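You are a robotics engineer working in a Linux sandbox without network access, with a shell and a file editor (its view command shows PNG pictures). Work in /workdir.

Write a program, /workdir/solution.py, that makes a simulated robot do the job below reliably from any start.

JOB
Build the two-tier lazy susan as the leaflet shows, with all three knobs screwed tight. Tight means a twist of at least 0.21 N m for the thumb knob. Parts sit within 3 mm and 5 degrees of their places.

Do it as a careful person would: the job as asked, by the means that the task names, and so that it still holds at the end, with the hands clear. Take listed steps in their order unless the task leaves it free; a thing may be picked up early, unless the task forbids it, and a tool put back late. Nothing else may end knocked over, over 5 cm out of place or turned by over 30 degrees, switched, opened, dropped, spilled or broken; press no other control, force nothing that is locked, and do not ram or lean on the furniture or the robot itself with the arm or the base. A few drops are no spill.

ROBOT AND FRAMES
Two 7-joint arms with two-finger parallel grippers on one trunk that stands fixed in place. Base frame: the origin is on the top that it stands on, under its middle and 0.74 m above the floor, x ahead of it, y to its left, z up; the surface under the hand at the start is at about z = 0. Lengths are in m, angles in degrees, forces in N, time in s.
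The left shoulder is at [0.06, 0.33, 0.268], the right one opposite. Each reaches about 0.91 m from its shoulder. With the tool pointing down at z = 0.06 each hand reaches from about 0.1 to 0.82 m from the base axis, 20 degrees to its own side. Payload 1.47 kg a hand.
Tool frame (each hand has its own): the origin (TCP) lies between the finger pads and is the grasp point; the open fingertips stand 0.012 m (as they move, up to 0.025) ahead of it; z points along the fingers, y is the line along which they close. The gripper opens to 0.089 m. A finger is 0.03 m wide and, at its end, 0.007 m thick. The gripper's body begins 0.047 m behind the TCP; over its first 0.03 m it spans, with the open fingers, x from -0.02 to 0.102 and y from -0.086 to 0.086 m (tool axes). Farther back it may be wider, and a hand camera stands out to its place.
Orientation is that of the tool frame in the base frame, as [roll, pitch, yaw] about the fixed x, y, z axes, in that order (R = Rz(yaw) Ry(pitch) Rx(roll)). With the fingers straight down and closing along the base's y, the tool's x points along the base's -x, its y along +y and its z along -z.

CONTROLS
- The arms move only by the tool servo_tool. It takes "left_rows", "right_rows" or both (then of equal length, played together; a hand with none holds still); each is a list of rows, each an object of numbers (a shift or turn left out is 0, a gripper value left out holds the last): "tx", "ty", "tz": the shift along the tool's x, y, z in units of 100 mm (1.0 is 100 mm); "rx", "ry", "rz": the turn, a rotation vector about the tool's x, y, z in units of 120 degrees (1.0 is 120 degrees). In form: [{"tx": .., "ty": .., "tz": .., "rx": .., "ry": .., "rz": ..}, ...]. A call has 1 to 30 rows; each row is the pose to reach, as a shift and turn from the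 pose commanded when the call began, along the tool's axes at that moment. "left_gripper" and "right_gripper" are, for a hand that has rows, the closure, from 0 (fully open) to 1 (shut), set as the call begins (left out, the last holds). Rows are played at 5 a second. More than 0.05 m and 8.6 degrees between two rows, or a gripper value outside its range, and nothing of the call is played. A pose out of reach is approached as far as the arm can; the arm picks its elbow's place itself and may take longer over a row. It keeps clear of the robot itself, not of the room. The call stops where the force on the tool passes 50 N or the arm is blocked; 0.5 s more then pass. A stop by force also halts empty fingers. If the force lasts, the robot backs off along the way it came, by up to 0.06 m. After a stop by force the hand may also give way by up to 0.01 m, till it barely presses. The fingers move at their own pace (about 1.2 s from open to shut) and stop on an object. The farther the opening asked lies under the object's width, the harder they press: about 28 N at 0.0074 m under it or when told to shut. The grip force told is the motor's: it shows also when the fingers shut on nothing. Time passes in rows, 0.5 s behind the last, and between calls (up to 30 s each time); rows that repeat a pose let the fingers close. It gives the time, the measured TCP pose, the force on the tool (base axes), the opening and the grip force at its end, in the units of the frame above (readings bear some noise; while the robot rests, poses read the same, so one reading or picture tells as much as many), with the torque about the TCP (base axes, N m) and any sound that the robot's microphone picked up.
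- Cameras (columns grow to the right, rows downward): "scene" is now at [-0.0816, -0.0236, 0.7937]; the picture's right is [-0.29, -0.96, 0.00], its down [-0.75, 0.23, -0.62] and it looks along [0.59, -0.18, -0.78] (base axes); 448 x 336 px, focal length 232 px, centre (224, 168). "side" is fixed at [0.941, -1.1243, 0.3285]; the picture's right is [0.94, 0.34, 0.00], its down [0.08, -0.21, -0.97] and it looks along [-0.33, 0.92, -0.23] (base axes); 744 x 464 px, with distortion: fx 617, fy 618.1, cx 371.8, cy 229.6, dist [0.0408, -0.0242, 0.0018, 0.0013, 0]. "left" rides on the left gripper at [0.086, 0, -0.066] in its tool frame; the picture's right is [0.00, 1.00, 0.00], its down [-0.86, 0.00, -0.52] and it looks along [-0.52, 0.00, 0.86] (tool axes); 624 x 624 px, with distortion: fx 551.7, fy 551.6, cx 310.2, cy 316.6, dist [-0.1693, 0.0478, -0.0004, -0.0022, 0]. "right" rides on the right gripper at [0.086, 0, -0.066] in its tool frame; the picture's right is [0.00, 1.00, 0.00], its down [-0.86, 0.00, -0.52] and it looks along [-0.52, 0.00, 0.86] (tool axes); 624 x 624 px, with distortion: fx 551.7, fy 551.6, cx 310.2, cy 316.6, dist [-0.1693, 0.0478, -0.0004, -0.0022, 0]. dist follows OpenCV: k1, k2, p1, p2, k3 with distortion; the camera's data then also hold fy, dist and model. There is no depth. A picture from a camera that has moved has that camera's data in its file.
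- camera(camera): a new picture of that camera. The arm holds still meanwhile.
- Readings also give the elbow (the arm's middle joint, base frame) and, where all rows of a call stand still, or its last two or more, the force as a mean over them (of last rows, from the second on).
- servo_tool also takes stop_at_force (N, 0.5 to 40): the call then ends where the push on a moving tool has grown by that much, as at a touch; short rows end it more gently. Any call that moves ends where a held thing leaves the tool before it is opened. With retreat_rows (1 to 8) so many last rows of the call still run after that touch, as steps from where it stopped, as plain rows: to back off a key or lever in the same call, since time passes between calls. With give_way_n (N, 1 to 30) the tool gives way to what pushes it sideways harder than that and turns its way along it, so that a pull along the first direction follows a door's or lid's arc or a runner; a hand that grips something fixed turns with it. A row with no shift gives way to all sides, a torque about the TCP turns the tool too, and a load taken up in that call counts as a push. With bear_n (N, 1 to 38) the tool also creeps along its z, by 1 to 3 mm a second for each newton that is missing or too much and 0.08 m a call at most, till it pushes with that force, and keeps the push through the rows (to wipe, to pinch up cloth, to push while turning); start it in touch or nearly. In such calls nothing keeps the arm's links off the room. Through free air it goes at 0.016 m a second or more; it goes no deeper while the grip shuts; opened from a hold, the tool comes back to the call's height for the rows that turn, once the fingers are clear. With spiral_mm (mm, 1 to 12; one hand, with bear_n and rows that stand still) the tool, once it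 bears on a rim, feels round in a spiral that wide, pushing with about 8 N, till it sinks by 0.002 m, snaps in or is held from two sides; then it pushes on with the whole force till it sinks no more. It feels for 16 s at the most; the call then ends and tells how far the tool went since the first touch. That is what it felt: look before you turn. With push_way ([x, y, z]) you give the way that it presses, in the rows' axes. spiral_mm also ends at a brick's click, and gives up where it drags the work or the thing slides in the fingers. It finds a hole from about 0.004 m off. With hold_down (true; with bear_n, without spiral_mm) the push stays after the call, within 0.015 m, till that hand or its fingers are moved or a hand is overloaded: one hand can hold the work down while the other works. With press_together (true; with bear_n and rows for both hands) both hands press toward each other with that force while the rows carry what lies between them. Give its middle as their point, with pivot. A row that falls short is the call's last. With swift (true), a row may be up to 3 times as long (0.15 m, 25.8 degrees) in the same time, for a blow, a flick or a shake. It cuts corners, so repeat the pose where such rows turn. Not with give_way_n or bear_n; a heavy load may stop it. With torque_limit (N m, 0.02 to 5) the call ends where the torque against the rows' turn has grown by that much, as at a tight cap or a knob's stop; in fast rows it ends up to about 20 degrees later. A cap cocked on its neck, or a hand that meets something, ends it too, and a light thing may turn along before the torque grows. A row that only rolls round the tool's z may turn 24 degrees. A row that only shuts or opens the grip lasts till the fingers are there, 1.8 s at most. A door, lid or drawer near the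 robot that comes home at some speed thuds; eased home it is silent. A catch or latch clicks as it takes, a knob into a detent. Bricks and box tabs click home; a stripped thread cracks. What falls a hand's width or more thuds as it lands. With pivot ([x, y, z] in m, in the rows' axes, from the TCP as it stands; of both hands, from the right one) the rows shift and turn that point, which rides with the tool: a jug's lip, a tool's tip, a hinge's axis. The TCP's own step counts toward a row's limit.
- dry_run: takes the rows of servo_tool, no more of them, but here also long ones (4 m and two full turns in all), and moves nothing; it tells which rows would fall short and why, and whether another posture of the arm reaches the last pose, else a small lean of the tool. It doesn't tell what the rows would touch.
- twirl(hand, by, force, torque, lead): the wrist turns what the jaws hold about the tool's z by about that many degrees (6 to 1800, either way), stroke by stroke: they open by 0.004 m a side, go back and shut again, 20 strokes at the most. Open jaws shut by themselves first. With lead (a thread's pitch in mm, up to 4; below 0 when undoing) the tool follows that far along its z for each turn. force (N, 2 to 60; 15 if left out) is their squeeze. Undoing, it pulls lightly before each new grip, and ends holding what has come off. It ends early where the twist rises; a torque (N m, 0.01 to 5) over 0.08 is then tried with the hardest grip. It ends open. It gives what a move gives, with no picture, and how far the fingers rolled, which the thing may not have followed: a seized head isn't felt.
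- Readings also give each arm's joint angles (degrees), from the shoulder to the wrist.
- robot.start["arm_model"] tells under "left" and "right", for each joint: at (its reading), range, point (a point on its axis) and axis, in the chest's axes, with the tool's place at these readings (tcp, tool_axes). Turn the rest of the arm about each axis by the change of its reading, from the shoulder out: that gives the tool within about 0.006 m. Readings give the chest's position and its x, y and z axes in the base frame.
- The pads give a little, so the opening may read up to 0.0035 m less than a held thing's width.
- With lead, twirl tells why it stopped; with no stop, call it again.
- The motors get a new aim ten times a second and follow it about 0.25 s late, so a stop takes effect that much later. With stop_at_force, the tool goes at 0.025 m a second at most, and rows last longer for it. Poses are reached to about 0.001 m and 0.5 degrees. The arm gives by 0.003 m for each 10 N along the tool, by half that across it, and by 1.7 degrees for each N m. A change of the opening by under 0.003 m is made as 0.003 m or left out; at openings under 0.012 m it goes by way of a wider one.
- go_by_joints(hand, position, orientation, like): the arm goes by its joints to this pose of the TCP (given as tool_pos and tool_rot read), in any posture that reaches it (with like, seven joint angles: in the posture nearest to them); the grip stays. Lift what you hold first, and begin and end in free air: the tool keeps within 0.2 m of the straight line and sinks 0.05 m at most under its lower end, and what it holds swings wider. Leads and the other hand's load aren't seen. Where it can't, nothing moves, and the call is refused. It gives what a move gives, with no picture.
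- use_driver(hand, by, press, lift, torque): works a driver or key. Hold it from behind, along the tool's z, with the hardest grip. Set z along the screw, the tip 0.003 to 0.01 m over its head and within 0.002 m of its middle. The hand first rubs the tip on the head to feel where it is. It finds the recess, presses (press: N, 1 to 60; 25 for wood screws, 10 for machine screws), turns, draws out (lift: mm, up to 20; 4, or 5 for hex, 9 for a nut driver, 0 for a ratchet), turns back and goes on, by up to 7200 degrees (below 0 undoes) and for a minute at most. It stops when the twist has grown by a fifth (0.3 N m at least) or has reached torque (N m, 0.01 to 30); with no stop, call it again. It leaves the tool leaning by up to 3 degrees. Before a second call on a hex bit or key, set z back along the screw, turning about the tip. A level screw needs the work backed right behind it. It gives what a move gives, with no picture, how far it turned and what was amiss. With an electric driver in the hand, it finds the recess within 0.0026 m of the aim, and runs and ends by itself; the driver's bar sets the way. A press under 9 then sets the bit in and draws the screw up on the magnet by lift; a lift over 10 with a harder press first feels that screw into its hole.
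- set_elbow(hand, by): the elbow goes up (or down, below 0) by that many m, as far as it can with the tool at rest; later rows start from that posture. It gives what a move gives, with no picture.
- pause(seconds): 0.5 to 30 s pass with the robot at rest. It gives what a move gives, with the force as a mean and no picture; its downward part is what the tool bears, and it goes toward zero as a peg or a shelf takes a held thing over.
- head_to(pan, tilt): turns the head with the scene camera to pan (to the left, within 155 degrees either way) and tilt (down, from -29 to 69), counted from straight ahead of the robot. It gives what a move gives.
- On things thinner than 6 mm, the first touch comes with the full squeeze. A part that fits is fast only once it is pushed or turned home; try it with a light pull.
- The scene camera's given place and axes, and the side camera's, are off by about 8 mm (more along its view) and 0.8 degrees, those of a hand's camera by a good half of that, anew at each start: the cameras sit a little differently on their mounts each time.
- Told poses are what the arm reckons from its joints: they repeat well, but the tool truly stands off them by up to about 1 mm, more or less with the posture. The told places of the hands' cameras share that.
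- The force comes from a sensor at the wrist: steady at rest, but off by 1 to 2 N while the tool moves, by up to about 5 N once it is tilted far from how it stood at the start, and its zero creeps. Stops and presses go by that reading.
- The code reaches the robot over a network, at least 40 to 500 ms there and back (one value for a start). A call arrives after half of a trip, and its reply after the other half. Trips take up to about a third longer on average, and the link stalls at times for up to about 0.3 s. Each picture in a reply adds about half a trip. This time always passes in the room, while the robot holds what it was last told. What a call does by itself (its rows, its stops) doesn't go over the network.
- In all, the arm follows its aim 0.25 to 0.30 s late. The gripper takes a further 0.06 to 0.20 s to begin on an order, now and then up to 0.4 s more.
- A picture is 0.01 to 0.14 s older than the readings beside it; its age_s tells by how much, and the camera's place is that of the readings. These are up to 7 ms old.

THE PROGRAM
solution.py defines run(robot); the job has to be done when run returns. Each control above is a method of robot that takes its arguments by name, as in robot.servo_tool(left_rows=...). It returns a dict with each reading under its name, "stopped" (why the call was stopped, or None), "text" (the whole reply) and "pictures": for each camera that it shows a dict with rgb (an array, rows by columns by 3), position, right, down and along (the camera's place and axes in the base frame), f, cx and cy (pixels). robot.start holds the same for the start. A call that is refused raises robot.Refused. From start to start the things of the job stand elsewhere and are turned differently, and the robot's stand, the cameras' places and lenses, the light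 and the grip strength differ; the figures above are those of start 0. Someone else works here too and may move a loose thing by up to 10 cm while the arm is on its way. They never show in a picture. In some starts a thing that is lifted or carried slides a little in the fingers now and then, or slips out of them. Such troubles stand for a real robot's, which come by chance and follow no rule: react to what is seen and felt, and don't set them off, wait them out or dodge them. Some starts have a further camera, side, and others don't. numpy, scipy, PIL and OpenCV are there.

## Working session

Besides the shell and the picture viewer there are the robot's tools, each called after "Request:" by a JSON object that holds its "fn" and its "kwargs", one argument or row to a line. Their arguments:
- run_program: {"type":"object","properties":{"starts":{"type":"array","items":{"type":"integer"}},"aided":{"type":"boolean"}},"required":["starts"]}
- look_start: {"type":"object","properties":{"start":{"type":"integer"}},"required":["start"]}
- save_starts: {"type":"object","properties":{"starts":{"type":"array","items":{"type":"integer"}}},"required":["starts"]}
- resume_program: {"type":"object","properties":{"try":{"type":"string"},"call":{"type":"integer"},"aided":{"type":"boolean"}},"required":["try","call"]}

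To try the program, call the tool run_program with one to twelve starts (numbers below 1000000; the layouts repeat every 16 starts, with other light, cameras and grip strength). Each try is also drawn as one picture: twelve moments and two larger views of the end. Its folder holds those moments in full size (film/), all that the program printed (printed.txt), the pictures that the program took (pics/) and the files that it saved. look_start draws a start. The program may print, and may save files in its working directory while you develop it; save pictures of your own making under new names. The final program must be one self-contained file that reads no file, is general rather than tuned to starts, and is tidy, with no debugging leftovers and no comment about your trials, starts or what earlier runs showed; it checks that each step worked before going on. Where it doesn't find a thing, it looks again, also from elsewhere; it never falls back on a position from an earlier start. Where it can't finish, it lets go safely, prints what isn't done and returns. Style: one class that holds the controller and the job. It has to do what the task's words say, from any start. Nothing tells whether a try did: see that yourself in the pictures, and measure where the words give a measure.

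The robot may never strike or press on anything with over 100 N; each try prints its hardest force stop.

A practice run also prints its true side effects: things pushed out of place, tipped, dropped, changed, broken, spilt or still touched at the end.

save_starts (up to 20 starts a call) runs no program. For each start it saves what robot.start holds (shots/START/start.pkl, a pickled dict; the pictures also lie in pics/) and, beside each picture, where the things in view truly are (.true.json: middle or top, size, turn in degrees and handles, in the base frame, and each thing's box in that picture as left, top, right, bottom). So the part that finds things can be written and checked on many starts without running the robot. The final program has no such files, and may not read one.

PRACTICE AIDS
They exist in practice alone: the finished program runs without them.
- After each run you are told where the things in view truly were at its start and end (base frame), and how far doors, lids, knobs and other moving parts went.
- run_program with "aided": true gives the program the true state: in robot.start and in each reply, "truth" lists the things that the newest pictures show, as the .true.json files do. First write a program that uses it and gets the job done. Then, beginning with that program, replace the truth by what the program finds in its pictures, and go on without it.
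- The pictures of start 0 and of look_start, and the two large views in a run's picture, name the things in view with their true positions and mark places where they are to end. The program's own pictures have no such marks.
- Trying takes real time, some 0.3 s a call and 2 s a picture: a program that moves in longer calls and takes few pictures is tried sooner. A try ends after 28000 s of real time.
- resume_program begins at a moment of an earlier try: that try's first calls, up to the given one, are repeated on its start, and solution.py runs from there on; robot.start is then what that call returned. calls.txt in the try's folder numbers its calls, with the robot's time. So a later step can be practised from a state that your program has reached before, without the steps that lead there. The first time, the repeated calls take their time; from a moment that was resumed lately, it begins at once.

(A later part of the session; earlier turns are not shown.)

View /tmp/sheet.png

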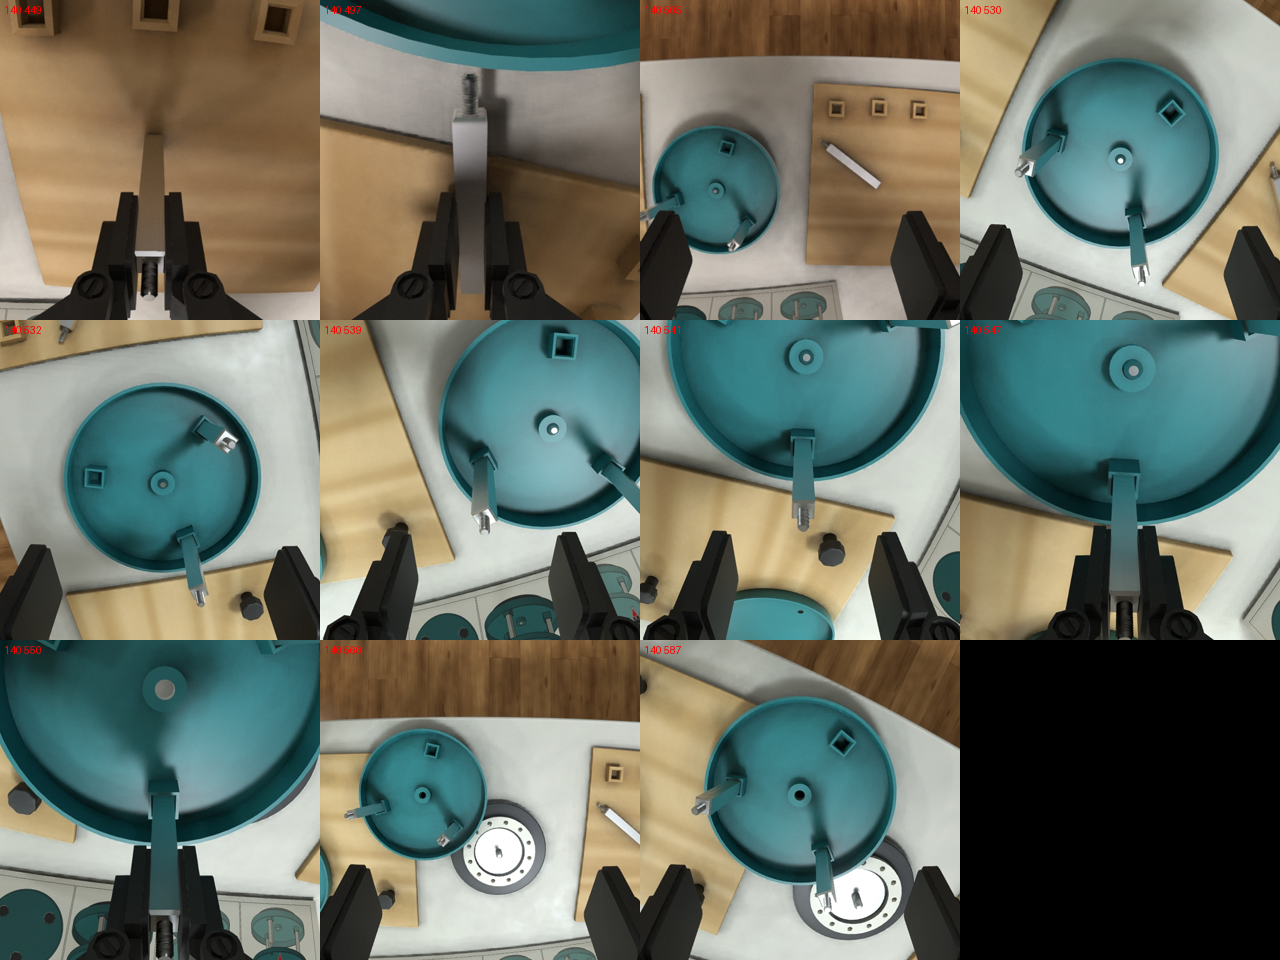

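```bash
cd /workdir && sed -n 1,600p p2.py
```

```text
def leaflet_points(pose):
    return apply(pose @ LEAFLET_LEAN, grid(0, span(0.22, 4 * MM), np.arange(0, 0.315, 4 * MM)))


def cloth_mask(view):
    yellow = cv2.morphologyEx(colour_mask(view, (36, 70), 0.57).astype(np.uint8), cv2.MORPH_OPEN, np.ones((15, 15)))
    return cv2.morphologyEx(yellow, cv2.MORPH_CLOSE, np.ones((21, 21)))


def find_cloth(views):
    """Points over the yellow cloth, taken as a heap that rises steeply from its edge."""
    points = [np.empty((0, 3))]
    for view in views:
        cloth = cloth_mask(view)
        depth = cv2.distanceTransform(cloth | view.hidden, cv2.DIST_L2, 3)
        rows, columns = (4 * index for index in np.nonzero(cloth[::4, ::4]))
        if len(rows):
            heights = np.minimum(2 * MM * (depth[rows, columns] - 16), 0.1)
            points.append(np.c_[on_plane(view, np.c_[columns, rows], 0.01)[:, :2], heights])
    return np.vstack(points)


def looks_bare(views, points):
    """Whether the pictures show an even surface without any edge under and round these points."""
    patch = np.vstack(points[::25, None] * (1, 1, 0) + grid(span(0.012, 3 * MM), span(0.012, 3 * MM), 0.005))
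    shares = []
    for view in views:
        at = nearest(view, project(view, patch))
        if not view.hidden[at].any():
            shares.append(np.mean(edge_maps(view)[(slice(None), *at)].max(0) > 190))
    return bool(shares) and np.median(shares) < 0.01


# ---------------------------------------------------------------- room to move

SIDES = {"left": 1, "right": -1}
FULL_GAP = 0.0888
UPPER_ARM, FOREARM, FULL_REACH = 0.298, 0.351, 0.644
CELL = 2 * MM


@lru_cache(maxsize=32)
def hand_points(gap):
    """Points over the fingers, the gripper's body and plug, the camera and the wrist, in the tool frame."""
    body = [((-0.022, -0.086, -0.077), (0.03, 0.086, -0.047)), ((0.03, -0.05, -0.077), (0.102, 0.05, -0.047)),
            ((-0.065, -0.028, -0.125), (-0.035, 0.028, -0.08)), ((-0.04, -0.06, -0.115), (0.115, 0.06, -0.085)),
            ((-0.05, -0.05, -0.19), (0.05, 0.05, -0.115)), ((-0.1, -0.1, -0.29), (0.1, 0.1, -0.2))]
    boxes = [(box, 7 * MM) for box in finger_boxes(gap)] + [(box, 0.012 - box[1][2] / 12) for box in body]
    return np.vstack([grid(*(np.linspace(a, b, 2 + int((b - a) / spacing)) for a, b in zip(*box)))
                      for box, spacing in boxes])


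def cells(points):
    return (np.clip(points[..., 0] / CELL + 0.5, 0, 499).astype(int),
            np.clip(points[..., 1] / CELL + 500.5, 0, 999).astype(int))


def height_map(points, margin):
    """The height of the highest point within margin of each cell of the table."""
    heights = np.full((500, 1000), -0.01, np.float32)
    np.maximum.at(heights, cells(points), points[:, 2].astype(np.float32))
    return cv2.dilate(heights, round_kernel(2 * round(margin / CELL) + 1))


def headroom(heights, tools, points, floor=0.0):
    """How far points that ride on the tool stay above a height map and a floor."""
    points = apply(tools, points)
    return (points[..., 2] - np.maximum(heights[cells(points)], floor)).min(-1)


def shoulder(hand):
    return np.array([0.06, 0.33 * SIDES[hand], 0.268])


def bearing(hand, pose):
    x, y, _ = pose[:3, 3] - shoulder(hand)
    return np.degrees(np.arctan2(y, x))


def wrist_offset(hand, tool):
    """Where the wrist stands from the shoulder at this tool pose."""
    x, y, z = (tool[:3, 3] - shoulder(hand)) @ tool[:3, :3]
    share = 1 - 0.076 / np.hypot(x, y)
    return tool[:3, :3] @ (share * x, share * y, z - 0.247)


def spare_reach(hand, tool):
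    """How much farther the arm could stretch at this tool pose."""
    return FULL_REACH - norm(wrist_offset(hand, tool))


def arm_shape(hand, tool, swivel):
    """Heading of the shoulder joint and frame of the upper arm, with the elbow swung inward by swivel."""
    x, y, z = wrist = wrist_offset(hand, tool)
    reach = np.clip(norm(wrist), 0.1, FULL_REACH)
    bend = np.arccos((UPPER_ARM ** 2 + reach ** 2 - FOREARM ** 2) / (2 * UPPER_ARM * reach)) + 10.2 * DEG
    raised = turn("yxy", (-bend / DEG, SIDES[hand] * swivel, -np.arctan2(z, np.hypot(x, y)) / DEG))
    ahead = np.arctan2(y, x) / DEG
    heading = ahead + np.arctan2(raised[1, 0], max(raised[0, 0], 0.05)) / DEG
    return heading, shift(*shoulder(hand)) @ turn("z", ahead) @ raised


def arm_room(hand, tool, swivel, leaflet):
    """How far the arm stays from the leaflet's top edge. The upper arm's housing bulges inward."""
    heading, upper = arm_shape(hand, tool, swivel)
    shaft = apply(upper, grid(np.arange(12) * 0.025, 0, 0))
    housing = shaft[:7] - SIDES[hand] * np.outer([0.075] * 5 + [0.06, 0.04], turn("z", heading)[:3, 1])
    forearm = np.linspace(apply(upper, [(0.293, 0, -0.0525)])[0], shoulder(hand) + wrist_offset(hand, tool), 12)
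    radii = np.r_[0.05, 0.054, 0.058, [0.062] * 16, [0.08] * 12]
    edge = apply(leaflet @ LEAFLET_LEAN, grid(0, span(0.21, 0.015), 0.303))
    return (norm(edge[:, None] - np.vstack([housing, shaft, forearm]), axis=2) - radii).min()


def recline(hand, tool):
    """How many degrees the upper arm leans back, which takes the elbow where no camera has looked."""
    _, upper = arm_shape(hand, tool, 0)
    return -np.arcsin(upper[0, 0]) / DEG


def reaching(hand, ahead, radius, height):
    """The tool pose that points down at this bearing and distance from the shoulder."""
    return shift(*shoulder(hand)[:2], height) @ turn("z", ahead) @ shift(radius) @ pointing_down(0)


def best_swivel(hand, leaflet):
    """The least swing of the elbow that keeps the shoulder off the leaflet over the arm's half of the table."""
    tools = [reaching(hand, ahead, 0.53, 0.04) for ahead in range(-30, 40, 15)]
    return max((0, 12, 20), key=lambda swivel: min(0.008, *(arm_room(hand, tool, swivel, leaflet) for tool in tools)))


def drawn_back(hand, tool, distance):
    return shift(*(turn("z", bearing(hand, tool)) @ shift(-distance))[:3, 3]) @ tool


def within_reach(hand, tool, spare=0.0):
    """The tool pose, drawn toward the shoulder as far as the arm needs."""
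    for _ in range(3):
        tool = drawn_back(hand, tool, 1.1 * max(spare - spare_reach(hand, tool), 0))
    return tool


def pointing_down(heading, pitch=0):
    return turn("xz", (180, heading)) @ turn("y", pitch)


def coordinates(hand, tool):
    """Position, lean and heading of the tool; the heading is unwrapped to suit the wrist's range."""
    axis = np.cross((0, 0, -1), tool[:3, 2])
    lean = axis * np.arctan2(norm(axis), -tool[2, 2]) / (norm(axis) + 1e-12)
    ahead = bearing(hand, tool)
    heading = ahead + wrap(yaw_of(twist([0, 0, 0, *-lean]) @ tool) - ahead)
    return np.r_[tool[:3, 3], lean[:2], heading * DEG]


def tool_at(place):
    return twist([*place[:5], 0]) @ pointing_down(place[5] / DEG)


def eased(way, stride):
    """Tool poses along a way of coordinates that start and end gently."""
    steps = np.diff(way, axis=0)
    lengths = np.maximum(norm(steps[:, :3], axis=1) / stride, norm(steps[:, 3:], axis=1) / (6 * DEG))
    marks = np.r_[0, np.cumsum(lengths + 1e-9)]
    count = int(marks[-1]) + 3
    progress = np.cumsum(np.minimum(np.minimum(np.arange(count) + 1, count - np.arange(count)), 3))
    places = [np.interp(progress / progress[-1] * marks[-1], marks, column) for column in np.transpose(way)]
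    return [tool_at(place) for place in np.transpose(places)]


def row(step):
    values = np.r_[step[:3, 3] * 10, Rotation.from_matrix(step[:3, :3]).as_rotvec() / (120 * DEG)]
    return dict(zip(("tx", "ty", "tz", "rx", "ry", "rz"), map(float, values)))


Grasp = namedtuple("Grasp", "tool width cost seats")
Plan = namedtuple("Plan", "cost hand kind pose grasp width target")


def grasp(tip, width, pitch=0, roll=0, spin=0, cost=0, seats=True):
    """A grip with the fingertips at tip (mm, in the part's frame); seats if it will do for fitting the part."""
    fingers = turn("z", spin) @ shift(*np.multiply(tip, MM)) @ pointing_down(0, pitch) @ turn("z", roll)
    return Grasp(fingers @ shift(z=-fingertip(width * MM)), width * MM, cost, seats)


GRASPS = {
    "ring": [grasp((0, 46 * side, 2.5), 18, pitch) for side in (1, -1) for pitch in (0, -10)],
    "lower tier": [grasp((0, 0, 5.5), 24)] + [grasp((0, 93.5 * side, 7), 3, cost=8) for side in (1, -1)],
    "post": [grasp((0, 0, 71), 12, pitch) for pitch in (0, -10, 10, 20)]
            + [grasp((6.8, 0, z), 12, -38, seats=False) for z in (62, 78)]
            + [grasp((-3, 0, z), 12, -90, roll, cost=abs(z - 50) / 30, seats=False)
               for z in (8, 29, 50, 71, 92) for roll in (0, 180)],
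    "upper tier": [grasp((0, 93.5 * side, 5.5), 3, spin=60 + side * (11 + off), cost=7 * (abs(off) > 4))
                   for side in (1, -1) for off in (-54, -36, -18, -4, 0, 4, 30, 48)],
    "knob": [grasp((0, 0, 9), 28), grasp((0, 0, 13), 28, 15), grasp((0, 0, 13), 28, -15)]
            + [grasp((0, 0, 17), 28, cost=1, seats=False), grasp((3, 0, 13.5), 28, -38, seats=False)]
            + [grasp(tip, 28, pitch, roll, seats=False) for roll in (0, 180)
               for tip, pitch in (((-4, 0, 20), -60), ((-7, 0, 22), -85), ((-4, 0, 24), -110))]
            + [grasp((-4, 0, 15), 30, -90, roll, cost=2, seats=False) for roll in (90, -90)]
            + [grasp((0, 0, 7.5), 16, 142, seats=False), grasp((0, 0, 13), 16, 180, seats=False)],
}
DISCS = ("base", "ring", "lower tier", "upper tier")
SYMMETRY = {"ring": 15, "lower tier": 15, "post": 90, "upper tier": 120, "knob": 15}
SUPPORT = {"ring": "base", "lower tier": "base", "post": "lower tier", "upper tier": "lower tier", "knob": "upper tier"}
ENTRY = {"ring": 0.006, "lower tier": 0.019, "post": 0.018, "upper tier": 0.014, "knob": 0.004}
CAUGHT = {"ring": 0.004, "lower tier": 0.008, "post": 0.008, "upper tier": 0.006, "knob": 0.0015}
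KEEP_CLEAR = {"ring": {"ring": 0.06}, "lower tier": {"lower tier": 0.1, "knob": 0.15},
              "upper tier": {"upper tier": 0.1}}
SLACK = {"post": 0.016, "upper tier": 0.016}
HOVER = {"ring": 0.024, "lower tier": 0.037, "post": 0.052, "upper tier": 0.048, "knob": 0.038}
NUDGES = [(0, 0, 0), (1.2, 0, 0), (0, 1.2, 0), (0, 0, 1.4), (2.7, 0, 0), (0, 0, 2.8), (4.4, 0, 0)]
BOARD_HEIGHT = 0.009
RIM_SAG = 1.8
THREAD_TRAVEL = 0.006
RELEASE_HEIGHT = {"ring": 0.003, "knob": THREAD_TRAVEL}
TIGHT, TIGHT_AIM = 0.225, 0.28
WORK_AREA = (0.56, 0.0, 0.28, 0.8)


def resting(kind, pose):
    """The pose, raised or lowered till the part would rest on one of the boards."""
    return shift(z=BOARD_HEIGHT - apply(pose, CLOUDS[kind])[:, 2].min()) @ pose


def refit(views, kind, pose, play=0.006, extras=(), guests=(), least=0.37):
    """Pose of a part that is expected within play of pose, or None if it isn't there."""
    model = [*MODELS[kind], *extras]
    if kind in DISCS:
        found, quality, _ = fit_disc(views, model, pose, play, guests)
        return found if quality > 0.42 else None
    near = span(min(play, 0.006), MM)
    found = search(views, model, pose, (near, near, span(play, 1.5 * MM), 0, 0, 0))
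    lean = 0.2 if abs(pose[2, 2]) > 0.999 else 4
    found, _ = fit(views, model, found, (3, 3, 3, lean, lean, 8 * (kind == "post")), found @ middle_of(kind), reach=6)
    return found if edge_score(views, POST_END if kind == "post" else model, found) > least else None


def post_slide(view, pose):
    """How far a held post has slid from pose: its top face mirrors the black gripper, its sides don't."""
    heights = np.arange(0.07, 0.104, MM / 4)
    face = apply(pose, grid(0, 0, heights)) + grid(0.006, span(2 * MM, MM), 0)[:, None]
    at = nearest(view, project(view, face))
    light = view.rgb[at].mean((0, 2))
    steps = np.flatnonzero((light[5:] < 0.65 * light[:-5]) & (view.hidden[at][2, 5:] == 0))
    return 0.0995 - heights[steps[0]] if len(steps) else 0.0


def held_post(views, hold, pads):
    """A post that has slid may also have swung, so its top edge is sought all along the line of sight."""
    slide = post_slide(views[-1], hold)
    if slide < 0.004:
        return hold
    views = [view for view in views if abs(post_slide(view, hold) - slide) < 0.002]
    slid = hold @ shift(z=-slide)
    edge = shift(0.006) @ shift(*(slid @ shift(z=0.0995))[:3, 3])
    sight = (views[-1].pose - edge)[:3, 3]
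    swung = edge @ twist(grid(0, 0, 0, span(1.5 * DEG, DEG / 2), span(12 * DEG, DEG / 2), 0)) @ inv(edge) @ slid
    poses = np.vstack([shift(*sight * depth / norm(sight)) @ swung for depth in span(0.014, MM)])
    start = poses[edge_scores(views, MODELS["post"], poses).argmax()]
    return fit(views, MODELS["post"], start, (2, 0.3, 2, 0.5, 2, 0), pads, reach=2)[0]


def held_knob(views, hold, pads):
    slides = (span(9 * MM, MM), span(MM / 2, MM / 2), np.arange(28) * MM / 2, 0, 0, 0)
    start = search(views, MODELS["knob"], hold, slides, pads)
    slid, _ = fit(views, MODELS["knob"], start, (3, 0.5, 3, 0, 0, 0), pads, reach=3)
    return slid if norm(slid - hold) > 1.7 * MM else hold


def held_upper_tier(views, hold, pads):
    """Hanging by its rim, the tier may sink, sag, swing and spin; only its holes show the spin."""
    plain = round_solids(MODELS["upper tier"])
    holes = MODELS["upper tier"][len(plain):]

    def merit(poses):
        return 2 * edge_scores(views, plain, poses) + sum(edge_scores(views, [hole], poses) for hole in holes)

    sunk = pads @ twist(grid(0, 0, np.arange(9) * MM, span(6 * DEG, DEG), span(2 * DEG, DEG), 0)) @ inv(pads) @ hold
    spun = np.vstack(sunk[:, None] @ twist(grid(0, 0, 0, 0, 0, span(6 * DEG, DEG / 2))))
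    kept, slid = (fit(views, plain + 4 * holes, start, (0.5, 0.7, 0.7, 2, 0.5, 1), pads, reach=5)[0]
                  for start in (hold, spun[merit(spun).argmax()]))
    return slid if merit(slid[None]) > merit(kept[None]) + 0.35 else kept


def held_pose(views, kind, hold):
    """Where the carried part sits in the tool frame, given where it sat when it was gripped."""
    views = [SimpleNamespace(**{**vars(view), "pose": inv(view.tool) @ view.pose}) for view in views]
    model, pads, newest = MODELS[kind], shift(z=fingertip(views[0].gap) - 0.005), views[-1:]
    if kind == "post":
        return held_post(views, hold, pads)
    if kind == "knob":
        return held_knob(newest, hold, pads)
    if kind == "upper tier":
        return held_upper_tier(newest, hold, pads)
    slides = (span(6 * MM, 1.5 * MM), span(MM, MM), np.arange(8) * MM, span(8 * DEG, DEG), span(8 * DEG, 2 * DEG), 0)
    kept, slid = (fit(newest, model, start, (0.5, 0.7, 0.7, 2, 1, 1), pads, reach=6)
                  for start in (hold, search(newest, model, hold, slides, pads)))
    return slid[0] if slid[1] > kept[1] + 0.15 else kept[0]


# ---------------------------------------------------------------- the robot and its job

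class LazySusanBuilder:
    """Works with one arm at a time. A step that fails raises RuntimeError and is tried again."""

    def __init__(self, robot):
        self.robot = robot
        self.reading, self.tools = {}, {}
        self.note(robot.start)
        self.hand = "left"
        self.mounts = {hand: told_mount(robot.start["pictures"][hand], self.tools[hand]) for hand in SIDES}
        self.corrections = {hand: np.eye(4) for hand in SIDES}
        self.load = None
        self.axis = None
        self.inspector = None
        self.built = {kind: [] for kind in SEATS}
        self.loose = {kind: [] for kind in GRASPS}
        self.leaflet = None
        self.swivels = dict.fromkeys(SIDES, 12)
        self.clutter = np.empty((0, 3))
        self.table = None
        self.homes = {}
        self.surveys = 0
        self.overview = []

    # ------------------------------------------------------------ moving

    def note(self, reply):
        self.reading = reply
        for hand in SIDES:
            rotation = Rotation.from_euler("xyz", reply[hand + "_tool_rot"], degrees=True)
            self.tools[hand] = frame(reply[hand + "_tool_pos"], rotation)

    @property
    def tool(self):
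        return self.tools[self.hand]

    @property
    def gap(self):
        return self.reading[self.hand + "_finger_gap"]

    def follow(self, poses, **options):
        """Plays the tool poses as rows; returns whether they all were played."""
        start = self.tool
        for first in range(0, len(poses), 30):
            some = poses[first:first + 30]
            rows = {self.hand + "_rows": [row(inv(start) @ pose) for pose in some]}
            self.note(self.robot.servo_tool(**rows, **options))
            if self.reading["stopped"]:
                return False
            start = some[-1]
        return True

    def glide(self, way, stride, **options):
        poses = [within_reach(self.hand, pose) for pose in eased(way, stride)]
        if not self.follow(poses + poses[-1:], **options):
            reason = self.reading["stopped"]
            if "blocked" in reason:
                reached = np.argmin([norm(pose - self.tool) for pose in poses])
                self.follow(poses[reached::-1][:4])
            raise RuntimeError(f"a move was cut short: {reason}")
        slack = 0.005 + 0.012 * norm((way[-1] - way[0])[:3])
        if norm((self.tool - poses[-1])[:3, 3]) > slack or angle_between(self.tool, poses[-1]) > 3:
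            raise RuntimeError("the arm fell short of its aim")

    def move(self, goal):
        """A short straight move close to things, which ends if the tool meets one."""
        self.glide([coordinates(self.hand, pose) for pose in (self.tool, goal)], 0.005, stop_at_force=12)

    def obstacles(self, but=None, assembly=True):
        things = [(kind, pose) for kind, poses in self.loose.items() for pose in poses if pose is not but]
        things += [(kind, self.axis @ seat) for kind, seats in self.built.items() for seat in seats if assembly]
        return np.vstack([self.clutter] + [apply(pose, CLOUDS[kind]) for kind, pose in things])

    def clearance(self, tools):
        """How far the hand and its load stay above everything known, at these tool poses."""
        points = hand_points(round(self.gap, 3))
        if self.load:
            slid = shift(z=SLACK.get(self.load.kind, 0)) @ self.load.hold
            points = np.vstack([points, apply(slid, CLOUDS[self.load.kind])])
        return headroom(height_map(self.obstacles(), 0.014), np.array(tools), points, 0.03)

    def travel(self, goal):
        """Goes to goal on an arc over whatever is in the way; a load is kept back from the table's far edge."""
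        start, end = (coordinates(self.hand, pose) for pose in (self.tool, goal))
        length = norm(end[:2] - start[:2]) + 0.1 * norm(end[3:] - start[3:])
        marks = np.linspace(0, length, 2 + int(length / 0.006))
        way = np.linspace(start, end, len(marks))
        if self.load:
            ramps = np.maximum(start[0] - 2.5 * marks, end[0] - (length - marks))
            way[:, 0] = np.minimum(way[:, 0], np.maximum(ramps, self.table.max_bound[0] - 0.11))
        needed = way[:, 2] + 0.014 - self.clearance([tool_at(place) for place in way])
        way[:, 2] = np.maximum(way[:, 2], (needed - np.abs(marks[:, None] - marks)).max(1))
        self.glide([start, *way, end], 0.022 if self.load else 0.04)

    def descend(self, depth, stride=MM, force=3.5):
        """Lowers the tool by depth or till it touches something; returns whether it touched."""
        drops = np.linspace(0, depth, 2 + int(depth / stride))[1:]
        return not self.follow([shift(z=-drop) @ self.tool for drop in drops], stop_at_force=force)

    def grip(self, gap):
        self.follow([self.tool], **{self.hand + "_gripper": float(np.clip(1 - gap / FULL_GAP, 0, 1))})

    def room(self, hand, tool):
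        return np.inf if self.leaflet is None else arm_room(hand, tool, self.swivels[hand], self.leaflet)

    def shoulder_angle(self, tool):
        return -SIDES[self.hand] * arm_shape(self.hand, tool, self.swivels[self.hand])[0]

    def set_posture(self, ahead, height):
        """Takes the arm by its joints to the working posture: elbow up, camera on the far side."""
        tool = reaching(self.hand, ahead, 0.51, height)
        first = self.shoulder_angle(tool)
        like = np.array([first, 8, -SIDES[self.hand] * ahead - first, 95, 0, 79, 0])
        self.note(self.robot.go_by_joints(hand=self.hand, position=tool[:3, 3].tolist(),
                                          orientation=[180, 0, float(ahead)], like=like.tolist()))

    def raise_elbow(self):
        """Brings the arm from its first posture to the working one."""
        x, y, z = self.tool[:3, 3]
        way = np.vstack([np.linspace((0, 0, 0), (0, 0, 0.38 - z), 6)[1:],
                         np.linspace((0, 0, 0.38 - z), (0.5 - x, 0.33 * SIDES[self.hand] - y, 0.38 - z), 16)[1:]])
        self.follow([shift(*step) @ self.tool for step in way])
        self.set_posture(0, 0.36)

    def face(self, spot):
        """Swings the raised hand round toward spot and restores the working posture."""
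        ahead = bearing(self.hand, spot)
        self.travel(reaching(self.hand, ahead, 0.51, 0.32))
        with suppress(self.robot.Refused):
            self.set_posture(ahead, 0.32)

    def park(self):
        self.face(shift(0.54, 0.5 * SIDES[self.hand]))

    def use(self, hand):
        """Makes this the working hand, with the other one parked."""
        if hand != self.hand:
            self.park()
        self.hand = hand
        if abs(self.reading[hand + "_joint angles"][0] - self.shoulder_angle(self.tool)) > 25:
            self.face(self.tool)

    # ------------------------------------------------------------ looking

    def look(self):
        picture = self.robot.camera(camera=self.hand)["pictures"][self.hand]
        view = make_view(picture, self.gap, self.mounts[self.hand], self.corrections[self.hand])
        self.tools[self.hand] = view.tool
        return view

    def look_from(self, tool):
        """A view from this tool pose, or from as near to it as reach and obstacles allow."""
        for _ in range(2):
            tool = within_reach(self.hand, tool, 0.012)
            tool = max((drawn_back(self.hand, tool, distance) for distance in np.arange(9) * 0.008),
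                       key=lambda option: min(self.room(self.hand, option), 0.01))
            tool = shift(z=max(0.022 - self.clearance(tool), 0)) @ tool
        self.travel(tool)
        return self.look()

    def look_at(self, spot, distance, heading, pitch=12):
        """A view of a spot; close to the shoulder the hand leans outward, so that the arm needn't fold up."""
        for lean in range(0, 30, 4):
            attitude = turn("yz", (lean, bearing(self.hand, spot))) @ pointing_down(heading, pitch)
            tool = shift(*(spot - attitude @ CAMERA_MOUNT @ shift(z=distance))[:3, 3]) @ attitude
            if recline(self.hand, tool) < 30:
                break
        return self.look_from(tool)

    def scan(self):
        """Views from high up along this arm's half of the table, from other places at each survey."""
        x, pitch, offset = [(0.54, 24, 0), (0.6, 12, 0.05), (0.5, 26, 0.025)][self.surveys % 3]
        self.grip(FULL_GAP)
        return [self.look_from(shift(x, y * SIDES[self.hand], 0.34) @ pointing_down(0, pitch))
                for y in np.linspace(0.06, 0.6, 5) + offset]

    def calibrate(self, kind, pose):
        """Finds how the camera sits on this hand from views of a part from several sides."""
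        sights = []
        for heading, pitch, distance in ((-85, 8, 0.3), (0, 22, 0.33), (85, 8, 0.3), (0, -5, 0.33)):
            view = self.look_at(pose, distance, heading, pitch)
            own = refit([view], kind, pose, play=0.02)
            if own is None:
                raise RuntimeError(f"the {kind} isn't where it was")
            points, uv, normals = model_edges(view, MODELS[kind], inv(view.pose) @ own)
            shown = view.hidden[nearest(view, uv)] == 0
            sights.append((view, points[shown], uv[shown], normals[shown]))

        def misfit(x):
            errors = [((pixels(view, apply(inv(view.told @ twist(x[:6])) @ pose @ twist(x[6:]), points)) - uv)
                       * normals).sum(1) for view, points, uv, normals in sights]
            return np.concatenate([*errors, x * np.repeat((200, 150, 10, 10), 3)])

        best = least_squares(misfit, np.zeros(12), x_scale=MM)
        if np.std(best.fun) > 0.8:
            raise RuntimeError(f"the views of the {kind} disagree")
        self.corrections[self.hand] = twist(best.x[:6])

    def find_surroundings(self):
        views = []
        for hand, side in SIDES.items():
            self.use(hand)
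            for y in (0.06, 0.4):
                spot = shift(0.5, (y + 0.05 * (self.surveys % 3)) * side, 0.36)
                views.append(self.look_from(spot @ pointing_down(0, -3)))
        self.leaflet = find_leaflet(views)
        if self.leaflet is None:
            raise RuntimeError("the leaflet wasn't seen")
        self.clutter = np.vstack([leaflet_points(self.leaflet), find_cloth(views)])
        self.swivels = {hand: best_swivel(hand, self.leaflet) for hand in SIDES}

    def get_ready(self):
        """Finds the obstacles, calibrates both cameras and takes stock of the parts."""
        if self.leaflet is None:
            self.find_surroundings()
        overview = []
        for hand in sorted(SIDES, key=lambda hand: hand != self.hand):
            self.use(hand)
            views = self.scan()
            self.mask_clutter(views)
            half = (0.56, 0.3 * SIDES[hand], 0.28, 0.45)
            discs = self.find_discs(views, ("lower tier", "upper tier", "base"), half)
            if not discs:
                raise RuntimeError(f"the {hand} camera saw no part")
            gauge = min(discs, key=lambda kind: apart(discs[kind], shift(0.5, half[1])) + (kind == "base"))
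            self.calibrate(gauge, discs[gauge])
            for view in views:
                correct_view(view, self.corrections[hand])
            overview += views
        self.take_stock(overview)
        self.homes = {kind: levelled(pose) for kind in DISCS[1:] for pose in self.loose[kind]}
        ground = [shift(-0.09, y) @ home for home in self.homes.values() for y in (-0.09, 0.09)]
        self.table = Delaunay([pose[:2, 3] for pose in sum(self.loose.values(), [self.axis, *ground])])
        holders = [apply(pose, cloud([solid(12, 0, 12, sides=4)], 4 * MM)) for pose in self.loose["post"]]
        self.clutter = np.vstack([self.clutter, find_cloth(overview), *holders])

    def mask_clutter(self, views):
        for view in views:
            view.hidden |= cloth_mask(view)
            points = leaflet_points(self.leaflet)[::7]
            ahead = apply(inv(view.pose), points)
            points = points[norm(ahead[:, :2], axis=1) < 1.1 * ahead[:, 2]]
            if len(points):
                paint(view.hidden, view, points)

    @staticmethod
    def find_discs(views, kinds, region):
        found = {}
        for kind in kinds:
            pose = find_disc([without(view, found.items()) for view in views], MODELS[kind], region)
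            if pose is not None:
                found[kind] = pose
        return found

    def lacking(self, kind):
        return len(SEATS[kind]) - len(self.built[kind])

    def take_stock(self, views):
        """Finds what is built so far and all the parts that are still loose."""
        self.mask_clutter(views)
        self.overview = views
        for view in views:
            edge_maps(view)
        kinds = [kind for kind in ("lower tier", "upper tier", "ring") if self.lacking(kind)]
        carousel = [("lower tier", self.axis @ seat) for seat in self.built["lower tier"]]
        kinds += [] if carousel else ["base"]
        discs = self.find_discs([without(view, carousel) for view in views], kinds, WORK_AREA)
        if "base" in discs:
            self.axis, self.built["base"] = levelled(discs["base"]), SEATS["base"]
        elif self.axis is None:
            raise RuntimeError("the base wasn't seen")
        for kind in DISCS[1:]:
            self.loose[kind] = [discs[kind]] if kind in discs else []
        if carousel:
            self.find_carousel(views)
        self.loose["knob"] = self.off_seats("knob", find_knobs(views, WORK_AREA))
        self.loose["post"] = self.find_loose_posts(views) if self.lacking("post") else []

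    def find_loose_posts(self, views):
        """As many posts as are lacking, clear ones before faint ones. The base's centre pin is none."""
        standing = [pose for pose in standing_posts(views, WORK_AREA) if apart(pose, self.axis) > 0.01]
        posts = []
        for candidates, least in ((standing, 0.44), (fallen_posts(views, WORK_AREA), 0.53),
                                  (standing, 0.36), (fallen_posts(views, WORK_AREA), 0.46)):
            if len(posts) < self.lacking("post"):
                posts += [pose for pose in self.off_seats("post", find_posts(views, candidates, least))
                          if all(apart(pose, other) > 0.01 for other in posts)]
        return posts[:self.lacking("post")]

    def find_carousel(self, views):
        """Follows a shift of the assembly, unless it is hidden under an upper tier that lies askew on the posts."""
        deck = self.top_deck()
        region = (*self.axis[:2, 3], 0.1, 0.1)
        if deck == "lower tier" and not self.loose["upper tier"]:
            perched = find_disc(views, MODELS["upper tier"], region, 0.136)
            if perched is not None:
                self.loose["upper tier"] = [perched]
                return
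```

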